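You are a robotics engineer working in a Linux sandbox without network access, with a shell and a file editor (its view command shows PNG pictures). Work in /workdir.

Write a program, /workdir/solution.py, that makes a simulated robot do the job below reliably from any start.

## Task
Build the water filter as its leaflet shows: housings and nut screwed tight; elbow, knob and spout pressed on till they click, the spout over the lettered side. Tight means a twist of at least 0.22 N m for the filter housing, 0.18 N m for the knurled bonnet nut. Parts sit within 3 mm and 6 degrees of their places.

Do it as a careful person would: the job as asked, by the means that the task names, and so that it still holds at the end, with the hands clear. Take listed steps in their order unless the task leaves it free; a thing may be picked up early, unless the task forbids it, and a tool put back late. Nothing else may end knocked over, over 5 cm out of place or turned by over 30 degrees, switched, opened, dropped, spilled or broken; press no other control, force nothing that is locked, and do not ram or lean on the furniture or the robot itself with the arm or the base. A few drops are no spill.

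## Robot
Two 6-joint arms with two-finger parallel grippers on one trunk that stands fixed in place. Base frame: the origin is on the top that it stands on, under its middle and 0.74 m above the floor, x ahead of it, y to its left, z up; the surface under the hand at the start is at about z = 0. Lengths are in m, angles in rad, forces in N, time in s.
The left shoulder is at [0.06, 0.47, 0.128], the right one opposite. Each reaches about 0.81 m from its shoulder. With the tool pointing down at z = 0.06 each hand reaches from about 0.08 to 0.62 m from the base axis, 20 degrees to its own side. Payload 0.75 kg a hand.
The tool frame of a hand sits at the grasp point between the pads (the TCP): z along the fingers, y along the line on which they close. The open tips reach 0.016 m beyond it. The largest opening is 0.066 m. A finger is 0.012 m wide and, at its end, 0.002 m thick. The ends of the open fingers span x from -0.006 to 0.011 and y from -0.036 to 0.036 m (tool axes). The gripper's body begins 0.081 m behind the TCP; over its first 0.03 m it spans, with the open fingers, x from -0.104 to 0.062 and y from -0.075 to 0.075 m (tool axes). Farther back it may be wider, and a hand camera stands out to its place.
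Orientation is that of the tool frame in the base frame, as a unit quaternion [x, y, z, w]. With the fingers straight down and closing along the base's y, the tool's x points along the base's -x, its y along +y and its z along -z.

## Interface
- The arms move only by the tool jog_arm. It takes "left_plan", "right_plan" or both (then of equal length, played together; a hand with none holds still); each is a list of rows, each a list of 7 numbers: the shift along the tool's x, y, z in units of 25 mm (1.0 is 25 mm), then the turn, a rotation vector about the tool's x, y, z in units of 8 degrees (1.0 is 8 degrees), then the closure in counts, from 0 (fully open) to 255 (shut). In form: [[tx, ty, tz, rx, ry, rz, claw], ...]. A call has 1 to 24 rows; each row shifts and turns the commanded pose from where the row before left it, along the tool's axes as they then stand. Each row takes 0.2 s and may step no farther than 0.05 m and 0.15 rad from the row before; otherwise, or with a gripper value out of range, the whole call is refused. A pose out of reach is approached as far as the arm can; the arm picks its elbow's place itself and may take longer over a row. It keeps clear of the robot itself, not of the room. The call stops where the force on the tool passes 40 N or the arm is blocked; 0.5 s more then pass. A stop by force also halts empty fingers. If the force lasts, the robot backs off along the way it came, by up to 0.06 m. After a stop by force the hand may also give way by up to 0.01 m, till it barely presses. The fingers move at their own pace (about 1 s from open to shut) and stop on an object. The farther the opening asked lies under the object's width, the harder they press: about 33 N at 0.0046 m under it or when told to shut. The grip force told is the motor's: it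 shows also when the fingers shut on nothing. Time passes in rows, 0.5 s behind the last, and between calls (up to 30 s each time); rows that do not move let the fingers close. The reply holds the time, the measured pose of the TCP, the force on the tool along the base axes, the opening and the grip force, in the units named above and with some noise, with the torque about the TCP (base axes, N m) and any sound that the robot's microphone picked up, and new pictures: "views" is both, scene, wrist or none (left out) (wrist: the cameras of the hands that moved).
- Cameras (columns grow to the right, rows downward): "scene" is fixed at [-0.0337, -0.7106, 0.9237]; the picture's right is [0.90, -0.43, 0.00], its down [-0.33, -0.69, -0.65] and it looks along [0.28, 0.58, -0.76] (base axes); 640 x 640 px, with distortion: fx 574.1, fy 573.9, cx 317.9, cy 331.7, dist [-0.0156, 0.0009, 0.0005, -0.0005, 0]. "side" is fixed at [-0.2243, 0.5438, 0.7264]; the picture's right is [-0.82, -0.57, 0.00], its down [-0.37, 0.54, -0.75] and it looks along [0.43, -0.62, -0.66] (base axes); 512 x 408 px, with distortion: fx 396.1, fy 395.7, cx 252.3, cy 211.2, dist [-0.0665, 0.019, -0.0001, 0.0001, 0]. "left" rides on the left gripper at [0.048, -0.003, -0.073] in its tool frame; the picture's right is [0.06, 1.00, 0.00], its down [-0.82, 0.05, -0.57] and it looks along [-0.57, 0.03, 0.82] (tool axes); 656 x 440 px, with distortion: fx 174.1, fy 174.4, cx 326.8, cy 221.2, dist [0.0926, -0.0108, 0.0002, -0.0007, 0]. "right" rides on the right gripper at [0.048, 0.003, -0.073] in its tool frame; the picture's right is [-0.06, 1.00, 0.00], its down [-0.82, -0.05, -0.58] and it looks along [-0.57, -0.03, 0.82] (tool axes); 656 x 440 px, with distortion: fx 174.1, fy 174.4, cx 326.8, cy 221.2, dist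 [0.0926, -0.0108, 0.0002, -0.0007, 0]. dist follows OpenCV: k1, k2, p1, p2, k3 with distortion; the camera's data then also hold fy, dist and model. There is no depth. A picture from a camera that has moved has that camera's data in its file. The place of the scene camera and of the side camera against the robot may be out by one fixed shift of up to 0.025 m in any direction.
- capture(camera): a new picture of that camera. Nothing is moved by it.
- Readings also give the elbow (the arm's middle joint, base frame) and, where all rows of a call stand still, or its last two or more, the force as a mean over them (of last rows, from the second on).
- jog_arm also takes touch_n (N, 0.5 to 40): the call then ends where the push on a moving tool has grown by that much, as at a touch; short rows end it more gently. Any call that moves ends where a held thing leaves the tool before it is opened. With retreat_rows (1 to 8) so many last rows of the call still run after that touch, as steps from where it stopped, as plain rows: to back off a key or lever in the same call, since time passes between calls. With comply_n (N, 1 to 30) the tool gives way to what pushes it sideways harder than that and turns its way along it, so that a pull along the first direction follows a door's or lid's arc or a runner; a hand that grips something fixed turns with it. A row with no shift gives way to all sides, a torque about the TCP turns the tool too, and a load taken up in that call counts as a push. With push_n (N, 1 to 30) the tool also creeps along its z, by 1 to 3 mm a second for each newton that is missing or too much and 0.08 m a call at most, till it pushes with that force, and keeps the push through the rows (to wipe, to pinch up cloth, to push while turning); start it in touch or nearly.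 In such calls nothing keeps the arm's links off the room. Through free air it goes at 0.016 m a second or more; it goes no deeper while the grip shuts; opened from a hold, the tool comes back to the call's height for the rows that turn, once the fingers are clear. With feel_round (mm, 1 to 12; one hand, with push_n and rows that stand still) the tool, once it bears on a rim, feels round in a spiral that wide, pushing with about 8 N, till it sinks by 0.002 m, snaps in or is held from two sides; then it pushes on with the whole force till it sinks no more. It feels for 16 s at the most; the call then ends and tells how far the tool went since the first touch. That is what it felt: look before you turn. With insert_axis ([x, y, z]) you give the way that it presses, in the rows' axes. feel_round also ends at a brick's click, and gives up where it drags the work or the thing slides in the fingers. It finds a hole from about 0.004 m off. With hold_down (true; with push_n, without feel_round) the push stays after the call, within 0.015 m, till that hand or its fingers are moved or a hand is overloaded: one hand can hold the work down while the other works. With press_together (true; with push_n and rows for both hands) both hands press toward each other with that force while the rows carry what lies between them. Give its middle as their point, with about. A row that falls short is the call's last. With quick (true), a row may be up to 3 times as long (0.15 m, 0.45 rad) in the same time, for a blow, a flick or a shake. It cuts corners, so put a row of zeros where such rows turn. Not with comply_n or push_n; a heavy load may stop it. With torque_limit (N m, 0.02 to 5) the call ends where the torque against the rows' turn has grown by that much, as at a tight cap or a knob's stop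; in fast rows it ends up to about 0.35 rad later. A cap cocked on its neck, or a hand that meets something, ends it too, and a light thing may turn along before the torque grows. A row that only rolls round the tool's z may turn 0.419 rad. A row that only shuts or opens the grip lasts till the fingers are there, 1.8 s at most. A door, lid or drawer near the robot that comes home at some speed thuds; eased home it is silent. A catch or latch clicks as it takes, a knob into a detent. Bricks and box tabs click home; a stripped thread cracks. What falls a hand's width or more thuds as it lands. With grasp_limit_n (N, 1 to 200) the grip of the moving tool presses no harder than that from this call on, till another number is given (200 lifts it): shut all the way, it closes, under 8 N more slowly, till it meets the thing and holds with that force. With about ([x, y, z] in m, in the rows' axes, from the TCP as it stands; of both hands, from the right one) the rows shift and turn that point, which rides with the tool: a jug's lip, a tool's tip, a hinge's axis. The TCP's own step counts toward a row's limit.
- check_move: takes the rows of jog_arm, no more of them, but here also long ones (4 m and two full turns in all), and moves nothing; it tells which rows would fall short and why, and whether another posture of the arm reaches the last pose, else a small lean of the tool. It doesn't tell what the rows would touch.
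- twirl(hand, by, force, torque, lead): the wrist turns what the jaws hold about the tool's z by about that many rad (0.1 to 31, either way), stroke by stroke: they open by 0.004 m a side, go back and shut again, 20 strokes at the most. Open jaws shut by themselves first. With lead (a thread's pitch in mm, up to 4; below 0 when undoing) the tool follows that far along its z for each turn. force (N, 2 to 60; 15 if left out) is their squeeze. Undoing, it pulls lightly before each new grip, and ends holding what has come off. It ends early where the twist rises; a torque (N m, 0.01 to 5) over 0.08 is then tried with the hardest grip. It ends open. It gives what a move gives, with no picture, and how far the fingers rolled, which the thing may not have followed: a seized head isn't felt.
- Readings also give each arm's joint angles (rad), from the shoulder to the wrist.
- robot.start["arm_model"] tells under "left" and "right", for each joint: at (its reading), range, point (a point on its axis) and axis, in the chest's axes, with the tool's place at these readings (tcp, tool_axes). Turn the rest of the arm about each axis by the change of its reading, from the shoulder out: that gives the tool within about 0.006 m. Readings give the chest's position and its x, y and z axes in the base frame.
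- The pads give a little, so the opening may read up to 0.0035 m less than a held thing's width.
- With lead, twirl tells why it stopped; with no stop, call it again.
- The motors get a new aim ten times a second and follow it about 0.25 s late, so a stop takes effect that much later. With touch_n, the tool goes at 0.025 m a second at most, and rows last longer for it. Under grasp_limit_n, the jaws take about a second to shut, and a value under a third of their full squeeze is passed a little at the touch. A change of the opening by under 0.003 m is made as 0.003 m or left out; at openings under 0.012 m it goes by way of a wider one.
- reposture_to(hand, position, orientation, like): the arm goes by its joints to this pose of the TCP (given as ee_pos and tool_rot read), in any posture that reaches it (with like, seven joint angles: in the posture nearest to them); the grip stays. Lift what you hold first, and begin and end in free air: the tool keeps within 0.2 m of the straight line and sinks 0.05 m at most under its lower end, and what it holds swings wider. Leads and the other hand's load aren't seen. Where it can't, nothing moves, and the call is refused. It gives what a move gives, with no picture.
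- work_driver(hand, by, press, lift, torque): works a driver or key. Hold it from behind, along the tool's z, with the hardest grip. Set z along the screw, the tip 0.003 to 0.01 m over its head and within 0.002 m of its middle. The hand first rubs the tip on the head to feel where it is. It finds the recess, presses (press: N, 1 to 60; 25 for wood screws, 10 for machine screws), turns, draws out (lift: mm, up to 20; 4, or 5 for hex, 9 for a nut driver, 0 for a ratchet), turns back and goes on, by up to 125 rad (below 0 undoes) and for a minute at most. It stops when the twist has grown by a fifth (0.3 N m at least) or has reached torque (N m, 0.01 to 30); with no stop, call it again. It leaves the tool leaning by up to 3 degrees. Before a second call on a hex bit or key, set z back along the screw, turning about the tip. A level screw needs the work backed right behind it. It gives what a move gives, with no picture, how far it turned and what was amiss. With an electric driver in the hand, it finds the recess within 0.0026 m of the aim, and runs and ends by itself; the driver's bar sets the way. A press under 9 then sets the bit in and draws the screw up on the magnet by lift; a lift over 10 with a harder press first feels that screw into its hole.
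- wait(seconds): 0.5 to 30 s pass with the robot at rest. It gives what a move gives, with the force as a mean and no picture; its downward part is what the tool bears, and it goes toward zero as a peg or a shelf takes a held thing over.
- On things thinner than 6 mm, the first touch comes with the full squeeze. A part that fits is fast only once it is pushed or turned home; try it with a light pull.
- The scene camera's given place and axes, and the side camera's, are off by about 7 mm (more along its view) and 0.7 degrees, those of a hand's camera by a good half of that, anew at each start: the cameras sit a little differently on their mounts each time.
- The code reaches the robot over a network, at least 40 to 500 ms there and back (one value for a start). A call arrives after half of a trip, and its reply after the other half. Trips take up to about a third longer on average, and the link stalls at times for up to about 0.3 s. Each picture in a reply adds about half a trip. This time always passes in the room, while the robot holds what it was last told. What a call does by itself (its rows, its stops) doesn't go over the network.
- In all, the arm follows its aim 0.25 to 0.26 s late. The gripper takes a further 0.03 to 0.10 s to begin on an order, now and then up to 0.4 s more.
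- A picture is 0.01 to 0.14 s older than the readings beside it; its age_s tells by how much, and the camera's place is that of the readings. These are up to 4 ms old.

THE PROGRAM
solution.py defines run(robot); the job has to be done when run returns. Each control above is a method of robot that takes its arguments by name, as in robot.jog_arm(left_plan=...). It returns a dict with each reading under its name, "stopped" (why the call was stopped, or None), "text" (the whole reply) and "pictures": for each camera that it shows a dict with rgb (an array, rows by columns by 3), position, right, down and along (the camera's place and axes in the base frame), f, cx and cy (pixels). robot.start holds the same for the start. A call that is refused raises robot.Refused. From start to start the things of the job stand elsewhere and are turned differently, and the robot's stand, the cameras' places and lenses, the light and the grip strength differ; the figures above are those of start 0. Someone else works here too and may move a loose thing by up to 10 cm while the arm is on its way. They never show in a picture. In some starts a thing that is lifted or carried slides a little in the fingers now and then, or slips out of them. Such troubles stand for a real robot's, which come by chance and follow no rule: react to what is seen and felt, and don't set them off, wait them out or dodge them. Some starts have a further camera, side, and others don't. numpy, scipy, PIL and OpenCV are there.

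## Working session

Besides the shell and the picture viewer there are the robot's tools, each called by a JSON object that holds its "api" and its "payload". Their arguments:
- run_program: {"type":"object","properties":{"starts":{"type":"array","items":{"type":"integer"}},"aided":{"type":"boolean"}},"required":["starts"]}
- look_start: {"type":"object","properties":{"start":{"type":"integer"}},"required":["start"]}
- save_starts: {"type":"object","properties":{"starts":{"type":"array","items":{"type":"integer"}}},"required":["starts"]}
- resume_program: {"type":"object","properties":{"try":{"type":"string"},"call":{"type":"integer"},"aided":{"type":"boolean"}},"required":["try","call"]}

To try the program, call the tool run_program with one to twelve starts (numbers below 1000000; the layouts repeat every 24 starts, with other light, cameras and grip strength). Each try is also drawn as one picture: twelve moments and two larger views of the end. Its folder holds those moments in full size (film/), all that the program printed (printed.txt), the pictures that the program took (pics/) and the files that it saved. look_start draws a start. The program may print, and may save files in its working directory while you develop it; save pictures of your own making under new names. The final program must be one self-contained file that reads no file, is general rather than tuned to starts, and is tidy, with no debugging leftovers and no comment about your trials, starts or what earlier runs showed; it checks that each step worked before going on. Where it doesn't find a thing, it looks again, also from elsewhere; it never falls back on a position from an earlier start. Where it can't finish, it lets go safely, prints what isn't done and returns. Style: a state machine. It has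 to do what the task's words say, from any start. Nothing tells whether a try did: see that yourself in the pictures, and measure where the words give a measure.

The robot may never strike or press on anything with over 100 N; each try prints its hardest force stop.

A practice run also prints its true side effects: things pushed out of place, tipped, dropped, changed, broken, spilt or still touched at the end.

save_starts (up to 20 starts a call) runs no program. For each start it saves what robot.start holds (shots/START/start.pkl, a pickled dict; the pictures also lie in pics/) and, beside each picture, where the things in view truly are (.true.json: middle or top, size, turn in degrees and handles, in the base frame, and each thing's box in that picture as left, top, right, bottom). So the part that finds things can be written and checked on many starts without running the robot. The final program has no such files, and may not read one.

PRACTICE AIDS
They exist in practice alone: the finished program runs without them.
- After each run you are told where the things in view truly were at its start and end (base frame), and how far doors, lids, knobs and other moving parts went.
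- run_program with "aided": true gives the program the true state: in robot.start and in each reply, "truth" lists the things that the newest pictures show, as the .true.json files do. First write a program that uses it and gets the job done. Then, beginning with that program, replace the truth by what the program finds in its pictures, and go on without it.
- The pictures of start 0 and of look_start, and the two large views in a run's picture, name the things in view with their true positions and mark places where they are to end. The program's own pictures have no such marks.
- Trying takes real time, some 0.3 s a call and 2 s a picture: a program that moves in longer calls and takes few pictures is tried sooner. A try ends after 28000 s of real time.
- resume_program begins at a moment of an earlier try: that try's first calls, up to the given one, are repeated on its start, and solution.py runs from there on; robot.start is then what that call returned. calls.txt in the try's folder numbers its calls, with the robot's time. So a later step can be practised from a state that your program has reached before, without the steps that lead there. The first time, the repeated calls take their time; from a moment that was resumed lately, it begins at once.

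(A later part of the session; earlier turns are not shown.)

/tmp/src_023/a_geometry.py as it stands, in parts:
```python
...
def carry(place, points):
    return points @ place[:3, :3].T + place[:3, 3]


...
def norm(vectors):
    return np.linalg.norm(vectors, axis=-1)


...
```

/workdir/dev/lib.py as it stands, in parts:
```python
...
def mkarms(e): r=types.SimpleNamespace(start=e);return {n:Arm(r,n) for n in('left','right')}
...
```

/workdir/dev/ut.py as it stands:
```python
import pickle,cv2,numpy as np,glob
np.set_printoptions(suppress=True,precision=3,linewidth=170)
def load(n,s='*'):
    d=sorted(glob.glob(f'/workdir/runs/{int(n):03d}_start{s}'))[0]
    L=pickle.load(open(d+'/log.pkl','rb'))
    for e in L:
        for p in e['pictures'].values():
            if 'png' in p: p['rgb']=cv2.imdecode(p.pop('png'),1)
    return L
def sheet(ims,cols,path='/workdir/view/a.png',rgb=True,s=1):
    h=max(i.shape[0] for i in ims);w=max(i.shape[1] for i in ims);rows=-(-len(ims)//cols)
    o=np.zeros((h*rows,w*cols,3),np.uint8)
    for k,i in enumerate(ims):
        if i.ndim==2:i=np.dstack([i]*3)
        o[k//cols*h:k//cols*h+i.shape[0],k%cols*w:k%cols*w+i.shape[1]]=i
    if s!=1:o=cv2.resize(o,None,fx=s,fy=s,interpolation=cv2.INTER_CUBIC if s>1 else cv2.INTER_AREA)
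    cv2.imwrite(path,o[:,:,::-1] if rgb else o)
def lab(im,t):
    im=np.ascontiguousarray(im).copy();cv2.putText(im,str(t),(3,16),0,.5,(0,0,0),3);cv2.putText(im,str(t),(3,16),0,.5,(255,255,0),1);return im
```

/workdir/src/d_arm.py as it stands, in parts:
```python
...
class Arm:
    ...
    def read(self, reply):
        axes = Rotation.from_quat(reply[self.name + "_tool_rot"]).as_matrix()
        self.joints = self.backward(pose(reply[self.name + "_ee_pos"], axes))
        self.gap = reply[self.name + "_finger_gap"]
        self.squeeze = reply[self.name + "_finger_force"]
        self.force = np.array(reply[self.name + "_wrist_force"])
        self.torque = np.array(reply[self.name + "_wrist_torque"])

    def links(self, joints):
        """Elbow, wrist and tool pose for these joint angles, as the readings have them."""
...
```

View /workdir/view/a.png

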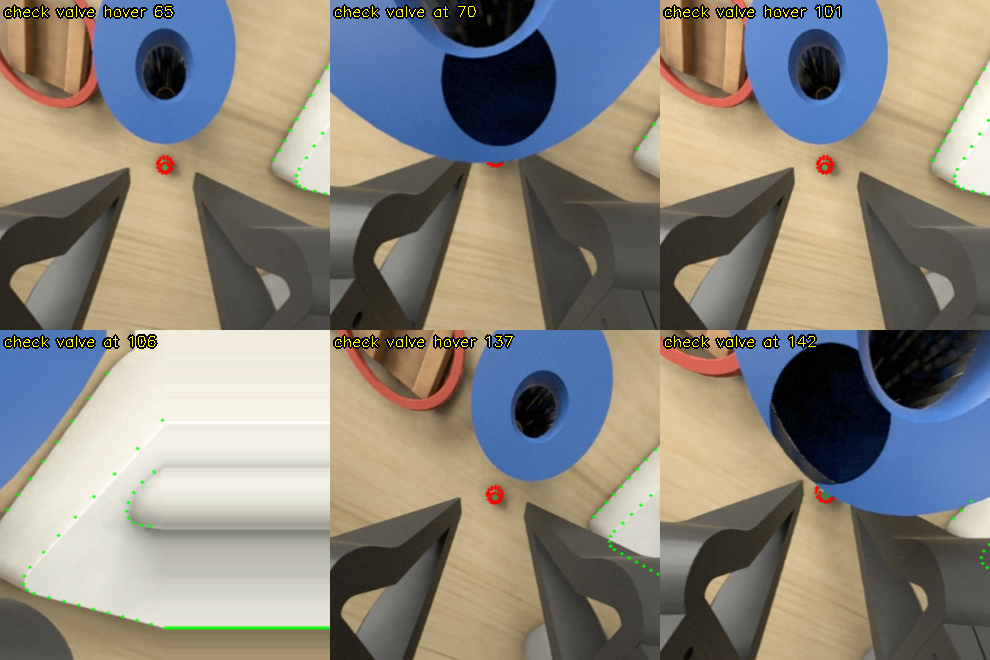

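```bash
cd /workdir/dev && export OMP_NUM_THREADS=1 OPENBLAS_NUM_THREADS=1 && cat lib.py | head -30 && python - <<'E'
from lib import *
L=load('29','63');A=mkarms(L[0]);a=A['right']
for i in (1239,1240): print(i,L[i]['text'][:300])
def show(q):
    e,w,t=a.links(q);c=a.shoulder-Z*.058
    print(np.round(q,3),np.round(t[:3,3]*1000),'hand',np.round(norm(carry(t,np.outer((0,-.05,-.1,-.15,-.2),Z))-c)*1000),'wrist',np.round((w-a.shoulder)*1000))
for i in (1243,1244,1245,1246,1251,1258,1259,1260,1261,1262):
    if 'right_ee_pos' in L[i]: a.read(L[i]);print(i,L[i]['right_finger_gap'],end=' ');show(a.joints)
for i in (1244,1245,1246,1261,1262): print(i,np.round(L[i]['args'].get('right_plan',[[0]])[:2],2).tolist())
E
```

```text
import sys,glob,types,time
from ut import *
for _f in sorted(glob.glob('/workdir/src/?_*.py')): exec(compile(open(_f).read(),_f,'exec'))
def note(*a): print(*a)
def mkarms(e): r=types.SimpleNamespace(start=e);return {n:Arm(r,n) for n in('left','right')}
def mkview(e,arm): arm.read(e);return View(e['pictures'][arm.name],arm)
def overlay(v,things,s=2,crop=None,others=(),mask=True,gamma=1):
    im=(255*(v.rgb/255.)**gamma).astype(np.uint8)
    if mask: im[cv2.morphologyEx(v.free,cv2.MORPH_GRADIENT,np.ones((2,2)))>0]=(255,255,0)
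    im=cv2.resize(im,None,fx=s,fy=s,interpolation=cv2.INTER_CUBIC);c=None
    for k,t in enumerate(things):
        px=trace(v,t.shape,t.place,[o for o in others if o is not t])[1]
        if c is None and len(px): c=(px.min(0)+px.max(0))/2
        for u in px[(abs(px)<2000).all(1)]: cv2.circle(im,tuple(np.round((u+.5)*s*16-8).astype(int)),16,[(255,0,0),(0,255,0),(255,0,255),(0,255,255)][k%4],-1,cv2.LINE_AA,4)
    if crop: im=cv2.getRectSubPix(im,(crop,crop),tuple(map(float,np.clip(c,0,[655,439])*s)))
    return im
def snaps(r,s,rx):
    import re
    d=glob.glob(f'/workdir/runs/{int(r):03d}_start{s}')[0];L=pickle.load(open(d+'/log.pkl','rb'));A=mkarms(L[0])
    if int(r)<22:
        for a,b in zip(A.values(),survey(int(s))[0]):a.balance=b.balance
    for n in pickle.load(open(d+'/snaps.pkl','rb'))['snaps']:
        T=[Thing(*t) for t in n['things']];p=T[n['part']];name=p.kind+' '+n['tag']+' #%d'%n['i']
        if not re.search(rx,name):continue
        a=copy.copy(A[n['arm']]);a.errors=n['errors'];a.balance=n.get('balance',a.balance);e=L[n['i']]
        for q in e['pictures'].values(): q['rgb']=cv2.imdecode(q['png'],1)
        v=mkview(e,a);v.name=name;v.entry=e;yield v,p,[t for t in T if t.place is not None]
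def closeups(rx):
    import re
    for d in pickle.load(open('/tmp/closeups.pkl','rb')):
1239 every row is in reach
1240 every row is in reach
1243 0.0357 [ 0.292 -0.489  2.719 -0.793  0.989  2.007] [ 251. -537.   77.] hand [203. 189. 189. 201. 224.] wrist [142.  43. 109.]
1244 0.0255 [ 0.362 -0.393  2.751 -0.883  0.996  2.171] [ 249. -537.   63.] hand [201. 184. 180. 189. 210.] wrist [142.  54.  87.]
1245 0.0255 [ 0.36  -0.304  2.78  -0.943  0.926  2.275] [ 249. -537.   44.] hand [202. 181. 173. 179. 198.] wrist [143.  54.  68.]
1246 0.0255 [ 0.361 -0.302  2.779 -0.943  0.926  2.275] [ 249. -537.   44.] hand [202. 181. 173. 179. 198.] wrist [143.  54.  68.]
1251 0.0255 [ 0.361 -0.302  2.779 -0.943  0.926  2.275] [ 249. -537.   44.] hand [202. 181. 173. 179. 198.] wrist [143.  54.  68.]
1258 0.0255 [ 0.361 -0.302  2.779 -0.943  0.926  2.275] [ 249. -537.   44.] hand [202. 181. 173. 179. 198.] wrist [143.  54.  68.]
1259 0.0255 [ 0.361 -0.302  2.779 -0.943  0.926  2.275] [ 249. -537.   44.] hand [202. 181. 173. 179. 198.] wrist [143.  54.  68.]
1260 0.0255 [ 0.361 -0.302  2.779 -0.943  0.926  2.275] [ 249. -537.   44.] hand [202. 181. 173. 179. 198.] wrist [143.  54.  68.]
1261 0.0347 [ 0.361 -0.298  2.781 -0.946  0.924  2.281] [ 248. -537.   43.] hand [202. 181. 173. 179. 197.] wrist [143.  54.  67.]
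1262 0.0347 [ 0.361 -0.298  2.781 -0.946  0.924  2.281] [ 248. -537.   43.] hand [202. 181. 173. 179. 197.] wrist [143.  54.  67.]
1244 [[0.2, -0.13, 0.25, 0.21, -0.22, -0.16, 154.93], [0.15, -0.03, 0.23, 0.11, -0.25, -0.08, 154.93]]
1245 [[0.01, 0.26, 0.02, -0.09, 0.03, 0.09, 154.93], [0.3, -0.23, 0.32, 0.08, 0.01, -0.08, 154.93]]
1246 [[0.14, 0.01, 0.18, -0.05, -0.01, -0.09, 154.93]]
1261 [[0.18, -0.16, 0.22, 0.01, 0.01, -0.11, 121.7], [0.0, 0.0, 0.0, 0.0, 0.0, 0.0, 121.7]]
1262 [[0.18, -0.16, 0.22, 0.01, 0.01, -0.11, 121.7], [-0.48, 0.14, -0.51, -0.05, -0.04, 0.05, 121.7]]
```

```bash
cd /workdir && cat src/b_shapes.py
```

```text
# ------------------------------------------------------------------ shapes
# A solid gives its outline (points, tangents as long as the points lie apart,
# outward normals), tells what it hides from an eye and how far points are from it.


class Lathe:
    """A body of revolution, by its (radius, height) corners in MM from the bottom up."""

    def __init__(self, corners, colour=None, at=(0, 0, 0), axes=np.eye(3), rims=True):
        self.corners = np.array(corners, float) * MM
        self.colour, self.place = colour, pose(np.array(at) * MM, axes)
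        self.sides = np.diff(self.corners, axis=0)
        self.faces = unit(self.sides[:, ::-1] * [1, -1])
        between = unit(np.vstack([self.faces[:1], self.faces]) + np.vstack([self.faces, self.faces[-1:]]))
        between[0] += (0, 1)
        self.rims = [self.circle(corner, normal) for corner, normal in zip(self.corners, between)
                     if rims and corner[0] > 0]
        self.hull = np.vstack([self.circle(corner, X)[0] for corner in self.corners])
        self.skin = np.hstack([self.circle(corner + side / 2, face)[:, ::2]
                               for corner, side, face in zip(self.corners, self.sides, self.faces)])

    @staticmethod
    def circle(corner, normal):
        count = 2 * int(np.clip(corner[0] / MM, 6, 20))
        angles = np.arange(count) * 2 * np.pi / count
        out = np.c_[np.cos(angles), np.sin(angles), 0 * angles]
        return np.array([out * corner[0] + Z * corner[1], np.cross(Z, out) * corner[0] * angles[1],
                         out * normal[0] + Z * normal[1]])

    def outline(self, eye):
        lines = [np.zeros((3, 0, 3))] + self.rims
        for corner, side, face in zip(self.corners, self.sides, self.faces):
            grazing = (corner @ face - eye[2] * face[1]) / (face[0] * norm(eye[:2]) + 1e-12)
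            if face[0] < 0.9 or abs(grazing) > 0.95:
                continue
            count = int(np.clip(norm(side) / (4 * MM), 1, 12))
            along = corner + (np.arange(count)[:, None] + 0.5) / count * side
            flat = np.array(np.broadcast_arrays(along, side / count, face))
            for sign in (-1, 1):
                angle = np.arctan2(eye[1], eye[0]) + sign * np.arccos(grazing)
                lines.append(flat @ [[np.cos(angle), np.sin(angle), 0], Z])
        return np.hstack(lines)

    def hides(self, points, eye):
        (x, y, z), (dx, dy, dz) = points.T, (eye - points).T
        hidden = np.zeros(len(points), bool)
        with np.errstate(all="ignore"):
            for (r0, z0), (r1, z1) in zip(self.corners, self.corners[1:]):
                if z0 == z1:
                    t = (z0 - z) / dz
                    r = np.hypot(x + t * dx, y + t * dy)
                    hidden |= (t > 0) & (t < 1) & ((r - r0) * (r - r1) < 0)
                    continue
                slope = (r1 - r0) / (z1 - z0)
                r, dr = r0 + slope * (z - z0), slope * dz
                a, b = dx * dx + dy * dy - dr * dr, x * dx + y * dy - r * dr
                root = np.sqrt(b * b - a * (x * x + y * y - r * r))
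                for t in ((-b - root) / a, (-b + root) / a):
                    hidden |= (t > 0) & (t < 1) & ((z + t * dz - z0) * (z + t * dz - z1) < 0)
        return hidden

    def distance(self, points):
        (radius, top), bottom = self.corners.max(0), self.corners[:, 1].min()
        return outside(np.c_[norm(points[:, :2]) - radius,
                             np.maximum(points[:, 2] - top, bottom - points[:, 2])])


class Slab:
    """A plate with rounded corners: length, width, corner radius, bottom and top in MM."""

    def __init__(self, length, width, corner, bottom, top, colour=None, at=(0, 0, 0), axes=np.eye(3)):
        self.half = np.array([length, width, top - bottom]) * MM / 2
        self.colour = colour
        self.place = pose(np.array(at) * MM, axes) @ pose(Z * (top + bottom) * MM / 2)
        rim, corner = [], corner * MM
        for side in range(4):
            out, along, _ = turn(Z * side * np.pi / 2).T
            depth, span = self.half[side % 2], self.half[1 - side % 2] - corner
            steps, step = np.linspace(-span, span, int(span / (3.5 * MM)) + 2, retstep=True)
            rim += [(out * depth + along * s, along * step, out + Z) for s in steps]
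            for angle in np.array([22.5, 45, 67.5]) * DEG:
                normal = turn(Z * angle) @ out
                rim.append((out * (depth - corner) + along * span + normal * corner,
                            np.cross(Z, normal) * corner * 0.4, normal + Z))
        self.rims = np.tile(np.array(rim).transpose(1, 0, 2), (1, 2, 1))
        self.rims[0, :, 2] = np.repeat([self.half[2], -self.half[2]], len(rim))
        self.hull = self.rims[0]
        spots = [(u, v, 1) for u in np.linspace(-0.9, 0.9, 12) for v in (-0.75, 0.75)]
        self.skin = np.array(np.broadcast_arrays(spots * self.half, X, Z))

    def outline(self, eye):
        return self.rims

    def hides(self, points, eye):
        with np.errstate(all="ignore"):
            a, b = (-self.half - points) / (eye - points), (self.half - points) / (eye - points)
        return np.maximum(np.minimum(a, b).max(1), 0) < np.minimum(np.maximum(a, b).min(1), 1)

    def distance(self, points):
        return outside(abs(points) - self.half)


class Wires:
    """Edges that hide nothing, by points on them and the tangents there."""

    def __init__(self, points, tangents):
        self.colour, self.place, self.hull = None, pose(), points
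        self.skin = np.array(np.broadcast_arrays(points, tangents, Z))

    def outline(self, eye):
        return self.skin

    def hides(self, points, eye):
        return np.zeros(len(points), bool)


def outside(excess):
    """The signed distance from a box, given how far points lie beyond its sides."""
    return norm(np.maximum(excess, 0)) + np.minimum(excess.max(1), 0)


def wire(start, end):
    count = int(norm(end - start) / 3.5)
    return Wires(np.linspace(start, end, count + 2)[1:-1] * MM, (end - start) / count * MM)


def rod(radius, bottom, top, colour=None, **placing):
    return Lathe([(0, bottom), (radius, bottom), (radius, top), (0, top)], colour, **placing)


def face(radius, bore, height, colour=None):
    return Lathe([(radius, height), (bore, height)], colour)


class Shape:
    """Solids joined into one thing. Its z is its axis, its origin the middle of its foot."""

    def __init__(self, *solids, peg=0):
        self.solids = solids
        self.peg = peg * MM    # how deep it stands in a hole of the rack
        self.hull = np.vstack([carry(s.place, np.vstack([s.hull, s.skin[0]])) for s in solids])
        self.middle = (self.hull.min(0) + self.hull.max(0)) / 2
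        self.radius = norm(self.hull - self.middle).max()
        self.round = all(isinstance(s, Lathe) for s in solids) and norm(self.middle[:2]) < MM
        self.colours = {s.colour for s in solids if s.colour}

    def falls(self):
        """The places, other than upright, in which it can rest on a flat top, its middle over the origin."""
        planes = ConvexHull(self.hull - self.middle).equations
        feet = -planes[:, :3] * planes[:, 3:]
        ups, places = [Z], []
        for plane in planes[(feet @ planes[:, :3].T + planes[:, 3]).max(1) < 1e-6]:
            up = np.array([-norm(plane[:2]), 0, -plane[2]]) if self.round else -plane[:3]
            if all(norm(up - other) > 0.3 for other in ups):
                ups.append(up)
                places.append(pose(-Z * plane[3], swing(up, Z)) @ pose(-self.middle))
        return places

    def hides(self, points, eye):
        hidden = np.zeros(len(points), bool)
        for solid in self.solids:
            back = inverse(solid.place)
            hidden |= solid.hides(carry(back, points), carry(back, eye))
        return hidden

    def distance(self, points):
        return np.min([s.distance(carry(inverse(s.place), points)) for s in self.solids], axis=0)

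    def gather(self, solids, lines, eye):
        """Joins lines of the solids; gives points, tangents and which of them the eye sees."""
        points = np.vstack([carry(s.place, line[0]) for s, line in zip(solids, lines)])
        tangents, normals = np.hstack([line[1:] @ s.place[:3, :3].T for s, line in zip(solids, lines)])
        return points, tangents, ~self.hides(points + normals * 0.3 * MM, eye)

    def outline(self, eye):
        lines = [s.outline(carry(inverse(s.place), eye)) for s in self.solids]
        points, tangents, seen = self.gather(self.solids, lines, eye)
        return points[seen], tangents[seen]

    def patches(self, eye):
        """Points of known colour that the eye sees, with their colours' names."""
        points, _, seen = self.gather(self.solids, [s.skin for s in self.solids], eye)
        colours = np.concatenate([[s.colour or ""] * s.skin.shape[1] for s in self.solids])
        seen &= colours != ""
        return points[seen], colours[seen]


def socket(x, radius, bore, top, colour=None):
    return Lathe([(radius, 30), (radius, top), (bore, top)], colour, at=(x, 0, 0))


def boss(x):
    return Lathe([(23, 30), (23, 44), (5.1, 44), (5.1, 56), (0, 56)], at=(x, 0, 0))


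def cartridge(colour):
    cap = [(6.8, 0), (17, 0), (17, 6), (6.8, 6)]
    return Shape(Lathe(cap, "blue"), Lathe([(16.5, 6), (16.5, 30), (16.5, 55), (16.5, 79)], colour, rims=False),
                 Lathe(cap, "blue", at=(0, 0, 79)))


def gooseneck():
    """The spout's tube: up from the sleeve, then over toward -y and down again."""
    angles = np.linspace(0, np.pi, 8)
    bends = np.vstack([(0, 0, 39), np.c_[0 * angles, 26 * np.cos(angles) - 26, 97 + 26.5 * np.sin(angles)],
                       (0, -52, 87)])
    for start, step in zip(bends, np.diff(bends, axis=0)):
        yield Lathe([(5, 0), (5, norm(step))], at=start, rims=False,
                    axes=turn(X * np.arctan2(-step[1], step[2])))


INLET, SEDIMENT, CARBON, TAP, OUTLET = -134, -76, 9, 74, 130    # MM along the base
FINGER_EDGES = np.array([[(7.6, 34.66, 17.0), (15.9, 52.78, -24.3)], [(5.6, 32.82, 16.8), (-5.2, 33.13, 13.0)],
                         [(-2.15, 33.08, 14.5), (-22.4, 38.75, -40.65)]])
OPEN_FINGERS = Shape(*[wire(*ends * [1, side, 1]) for ends in FINGER_EDGES for side in (-1, 1)])
SHAPES = {
    "robot": Shape(rod(55, 0, 120), rod(45, 120, 200, at=(-10, 0, 0)), rod(45, 200, 800, at=(-10, 0, 0)),
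                   *[rod(radius, 0, top, at=(60, y, 0)) for y in (-470, 470) for radius, top in ((108, 15), (70, 160))]),
    "leaflet": Shape(Slab(300, 425, 2, -3, 0, "pale", at=(63, 0, 136), axes=turn(Y * -65 * DEG))),
    "base": Shape(Slab(310, 90, 10.5, 3, 30, "pale"), boss(SEDIMENT), boss(CARBON), socket(INLET, 11, 6.55, 54),
                  socket(TAP, 11.5, 7.9, 52, "brass"), socket(OUTLET, 10.5, 6.7, 46)),
    "rack": Shape(Slab(230, 84, 4, 0, 22, "brown")),
    "check valve": Shape(Lathe([(0, 0), (5.6, 0), (5.6, 8.5), (3.4, 12), (0, 12)], "green")),
    "elbow": Shape(rod(5.8, 0, 11, "grey"), Lathe([(0, 11), (8.6, 11), (8.6, 33.5), (7.2, 35), (0, 35)], "grey"),
                   rod(7, 0, 21, "grey", at=(0, 0, 26), axes=turn(Y * -90 * DEG)),
                   rod(5.2, 21, 24, "blue", at=(0, 0, 26), axes=turn(Y * -90 * DEG)), peg=11),
    "gasket": Shape(Lathe([(24.5, 0), (29, 0), (29, 5), (24.5, 5), (24.5, 0)], "red")),
    "sediment cartridge": cartridge("pale"),
    "carbon cartridge": cartridge("black"),
    "stopper": Shape(rod(5.5, 0, 9, "grey"), rod(12.6, 9, 11.1, "grey", rims=False), face(12.6, 0, 11.1),
                     Lathe([(6.2, 11.1), (6.1, 22), (0, 22)], "grey"), peg=9),
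    "housing": Shape(Lathe([(27.5, 0), (28.9, 112.2), (0, 116)], "glass", rims=False), Lathe([(0, 0), (27.5, 0)]),
                     Lathe([(18.7, 115.2), (17.2, 130), (0, 130)], "blue")),
    "valve core": Shape(rod(7.5, 0, 23.1, "brass", rims=False), face(7.5, 3.1, 23.1, "brass"),
                        rod(3.1, 23.1, 46, "brass", rims=False)),
    "bonnet nut": Shape(Lathe([(12.5, 0), (16.5, 0), (16.5, 13), (3.9, 13), (0, 13)]),
                        Lathe([(12, 13), (4, 13)], "steel", rims=False)),
    "knob": Shape(Lathe([(3.4, 0), (9, 0), (9, 11.8), (14, 11.8), (14, 20), (12, 23), (0, 23)], "blue")),
    "collar": Shape(Lathe([(12.5, 0), (18, 0), (15, 16), (11.3, 16), (12.5, 0)]),
                    Lathe([(15, 16), (11.3, 16)], "steel", rims=False)),
    "spout": Shape(rod(5.5, 0, 14), rod(15.5, 14, 19), rod(8.5, 19, 39), *gooseneck(), peg=14),
}


class Thing:
    """Something on the table; its place is None while it is not known."""

    def __init__(self, kind, place=None):
        self.kind, self.shape, self.place = kind, SHAPES[kind], place

    def middle(self):
        return carry(self.place, self.shape.middle)

    def distance(self, points):
        return self.shape.distance(carry(inverse(self.place), points))

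    def hides(self, points, eye):
        hidden = np.zeros(len(points), bool)
        near = norm(np.cross(unit(points - eye), self.middle() - eye)) < self.shape.radius
        if near.any():
            back = inverse(self.place)
            hidden[near] = self.shape.hides(carry(back, points[near]), carry(back, eye))
        return hidden


def finger_corners(gap, side):
    """Corners round one finger and its slide, in the tool's axes."""
    corners = [(x, gap / 2 / MM + y, z) for xs, ys, z in
               (((-5, 7), (0, 2), 16), ((-27, 23), (6, 35), -56), ((-18, 21), (8, 38), -81))
               for x in xs for y in ys]
    return np.array(corners) * [1, side, 1] * MM
```

```bash
cd /workdir && cat src/g_search.py
```

```text
# ------------------------------------------------------------------ search

TABLE = np.mgrid[-100:520:4, -620:500:4, 0:1].T[0] * MM
CONVINCING = {    # the likeness that proves a thing from the lookouts, in the order in which they are sought
    "gasket": 0.3, "rack": 0.3, "housing": 0.3, "carbon cartridge": 0.3, "sediment cartridge": 0.3, "knob": 0.4,
    "check valve": 0.2, "valve core": 0.25, "stopper": 0.35, "elbow": 0.26, "spout": 0.38, "bonnet nut": 0.4,
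    "collar": 0.25}


def ground(points, others):
    """The points, set down on the table or on the plate of the base or rack."""
    points = points * [1, 1, 0]
    for thing in others:
        if thing.kind in ("base", "rack"):
            plate = thing.shape.solids[0]
            over = (abs(carry(inverse(thing.place), points))[..., :2] < plate.half[:2]).all(-1)
            points[over, 2] = plate.place[2, 3] + plate.half[2]
    return points


def nearness(view, points):
    return np.minimum(0.3 / norm(points - view.camera()[:3, 3]), 1.2) ** 4


def visibility(view, point, others):
    """How well the view shows the surroundings of a point."""
    camera, points = view.camera(), point + np.vstack([grid(0.01, 0.01), grid(0.03, 0.03) + Z * 0.03])
    free = sample(view.free, view.pixels(carry(inverse(camera), points[None])))[0]
    return free.any() and np.mean(free * unhidden(points, pose(), camera[:3, 3], others)) ** 2 * nearness(view, point)


def best_views(views, point, others):
    ranks = {view: visibility(view, point, others) for view in views}
    return [view for view in sorted(views, key=ranks.get, reverse=True)[:4] if ranks[view] > 0.03]


def unexplained(view, others):
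    """The pixels that show none of the known things, or only the flat top of one."""
    mask = view.free.copy()
    for thing in others:
        for solid in thing.shape.solids:
            points = carry(inverse(view.camera()) @ thing.place @ solid.place, solid.hull)
            points = points[points[:, 2] > 0.01]
            if len(points):
                cv2.polylines(mask, [view.polygon(points)], True, 0, 7)
                if thing.kind == "leaflet" or not isinstance(solid, Slab):
                    cv2.fillConvexPoly(mask, view.polygon(points), 0)
    return mask


def spots(views, shape, heights, others):
    """Places over which the views agree on something unknown of the shape's colour, the likeliest first."""
    floor = ground(TABLE, others)
    total, weight = np.log(0.02) * 0.2, 0.2
    for view in views:
        mask = unexplained(view, others)
        cue = cv2.GaussianBlur(ramp(cv2.magnitude(*cv2.split(view.edge_map(1.0))[:2]), 0.3, 0.9) * mask, (0, 0), 3)
        if shape.colours - {"steel"}:
            cue = (cue + 0.25) * np.max([view.colour_map(colour) for colour in shape.colours], axis=0)
        for height in heights:
            pixels = view.pixels(carry(inverse(view.camera()), floor + Z * height).astype(np.float32))
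            clear = sample(mask, pixels) * nearness(view, floor) / len(heights)
            total += clear * np.log(sample(cv2.GaussianBlur(cue, (0, 0), 2), pixels) + 0.02)
            weight += clear
    size = np.ptp(shape.hull, axis=0)[:2].min()
    odds = cv2.GaussianBlur(np.exp(total / weight), (0, 0), size / 0.016)
    while odds.max() > 0.035:
        spot = floor.reshape(-1, 3)[odds.argmax()]
        odds[norm((floor - spot)[..., :2]) < size / 2 + 0.012] = 0
        yield spot


def find_leaflet(views, others):
    """The leaflet stands at the far side of the table and faces the robot."""
    shape, found = SHAPES["leaflet"], []
    for y in (-0.4, -0.2, 0, 0.2, 0.4):
        near = best_views(views, np.array([0.4, y, 0.02]), others)
        guesses = [pose([0.4, y, 0]) @ spun(angle * DEG) for angle in range(-15, 16, 3)]
        if near:
            _, place = slide(near, shape, guesses, grid(0.11, 8 * MM), others, 2.0)[0]
            place, _ = fit(near, shape, place, (10, 10, 0.1, 0.1, 0.1, 3), others, reaches=(8, 6, 4, 3, 2))
            found.append((likeness(views, shape, place, others=others)[0], place))
    return ranked(found)[0]


def clashes(shape, place, others):
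    """Whether a part with a peg would pass, by more than that peg, through the table or another thing."""
    points = carry(place, shape.hull[shape.hull[:, 2] > shape.peg][::3])
    return shape.peg and min([points[:, 2].min()] + [other.distance(points).min() for other in others]) < -4 * MM


def polish(views, shape, place, others):
    """Spins, tips and shifts the shape by ever smaller steps, to where it matches best."""

    def best(places, step):
        shifts = np.vstack([grid(2 * step, step) + Z * step * level for level in range(-3, 4)])
        found = slide(views, shape, places, shifts, others, 2.0)
        return next((place for _, place in found if not clashes(shape, place, others)), found[0][1])

    for span in (30, 15, 7.5):
        step = (0.6 + span * shape.radius * 1.5) * MM
        place = best([place @ spun(angle * DEG) for angle in np.linspace(-0.2, 0.2, 25) * span ** 2], step)
        place = best([about(carry(place, Z * height), turn(vector * DEG)) @ place for vector in grid(span, span / 3)
                      for height in (shape.peg, shape.middle[2]) if norm(vector) < 1.1 * span], step)
    return fit(views, shape, place, (4, 4, 4, 6, 6, 6), others, pose(carry(place, shape.middle)))[0]


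def examine(views, shape, spot, rests, others):
    """The best match of the shape near the spot, in one of the given rests, as (likeness, place)."""
    views, found = best_views(views, spot + Z * 0.01, others), []
    for rest in rests * bool(views):
        hull = carry(rest, shape.hull)
        if spot[2] + hull[:, 2].min() < -MM:
            continue
        span = norm(hull[hull[:, 2] < 0.035, :2]).max()
        count = 1 if shape.round and abs(rest[2, 2]) > 0.99 else int(np.clip(span / (2 * MM), 24, 60))
        places = [pose(spot) @ spun(2 * np.pi * k / count) @ rest for k in range(count)]
        found += slide(views, shape, places, grid(span + 8 * MM, max(2 * MM, span / 16)), others, 2.0)[:2]
    fits = [fit(views, shape, place, (5, 5, 1, 0.1, 0.1, 8), others, reaches=(5, 3, 2, 2))[0]
            for _, place in ranked(found)[:3]]
    fits = [place for place in fits if not any(other.distance(carry(place, shape.middle[None])) < 0 for other in others)]
    return (slide(views, shape, fits, np.zeros((1, 3)), others) + [(0, None)])[0]


def stands(kind):
    """The places in which a thing stands: a peg in a hole of the rack, a gasket on its rest or off it."""
    return [pose(Z * height) for height in ((0.012, 0) if kind == "gasket" else (-SHAPES[kind].peg,))]


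def leads(views, shape, rests, others):
    """Where the shape may be, in one of the given rests, as (likeness, place), best first."""
    levels, found = min((carry(rest, shape.hull)[:, 2] for rest in rests), key=np.ptp), [(0, None)]
    heights = np.linspace(max(levels.min(), 0), min(levels.max(), 0.1), 5)[1::2]
    for count, spot in enumerate(spots(views, shape, heights, others)):
        found = ranked(found + [examine(views, shape, spot, rests, others)])
        if found[0][0] > 0.6 - 0.04 * count:
            break
    return found


def guesses(views, thing, others):
    """The few likeliest places of a thing that may stand or lie."""
    places = []
    for score, place in ranked(leads(views, thing.shape, stands(thing.kind), others)
                               + leads(views, thing.shape, thing.shape.falls(), others)):
        if score > 0.12 and all(norm(carry(place - other, thing.shape.middle)) > 0.015 for other in places):
            note("  lead", round(score, 2), np.round(carry(place, thing.shape.middle) / MM), round(tilt(place) / DEG))  #D
            places.append(place)
    return places[:3]


def survey(room, views):
    """Places all things that stand as they should."""
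    unknown = {kind: [thing for thing in room.things if thing.kind == kind] for kind in ("leaflet", *CONVINCING)}
    score, place = find_leaflet(views, room.around())
    unknown["leaflet"][0].place = place if score > 0.2 else None
    for kind, enough in CONVINCING.items():
        for thing in unknown[kind]:
            score, place = leads(views, thing.shape, stands(kind)[:1], room.around())[0]
            thing.place = place if score > enough else None
            note("found", kind, round(score, 2), place is not None and np.round(place[:3, 3] / MM))  #D
    first, second = unknown["gasket"]
    if first.place is not None and second.place is not None:    # their rests lie in line
        along = spun(np.arctan2(*(first.place - second.place)[1::-1, 3]))
        first.place, second.place = (pose(thing.place[:3, 3]) @ along for thing in (first, second))
    pair = unknown["carbon cartridge"] + unknown["sediment cartridge"]
    places, others = [thing.place for thing in pair], room.around(*pair)
    pair[0].place, pair[1].place = max(places, places[::-1], key=lambda order: sum(
        likeness(best_views(views, place[:3, 3], others), thing.shape, place, others=others)[0]
        for thing, place in zip(pair, order) if place is not None))


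def identify(views, thing, others):
    """How the thing truly stands, leans or lies near its supposed place, as (likeness, place)."""
    shape, (foot, middle) = thing.shape, ground(np.array([thing.place[:3, 3], thing.middle()]), others)
    found = ranked([examine(views, shape, foot, stands(thing.kind), others)]
                   + [examine(views, shape, middle, [rest], others) for rest in shape.falls()])
    if found[0][0] > 0.55:
        return found[0]
    propped = examine(views, shape, middle * [1, 1, 0] + Z * 0.012, shape.falls(), [])
    note("  rests", [(round(s, 2), p is not None and round(tilt(p) / DEG)) for s, p in [propped] + found[:3]])  #D
    for place in [thing.place] + [place for score, place in found[:2] + [propped] if score > 0.12]:
        place = polish(views, shape, place, others)
        found.append((0.87 * likeness(views, shape, place, others=others)[0], place))
        note("  polished", round(found[-1][0], 2), round(tilt(place) / DEG))  #D
    return ranked([(score, place) for score, place in found if score > 0 and not clashes(shape, place, others)] + [(0, None)])[0]
```

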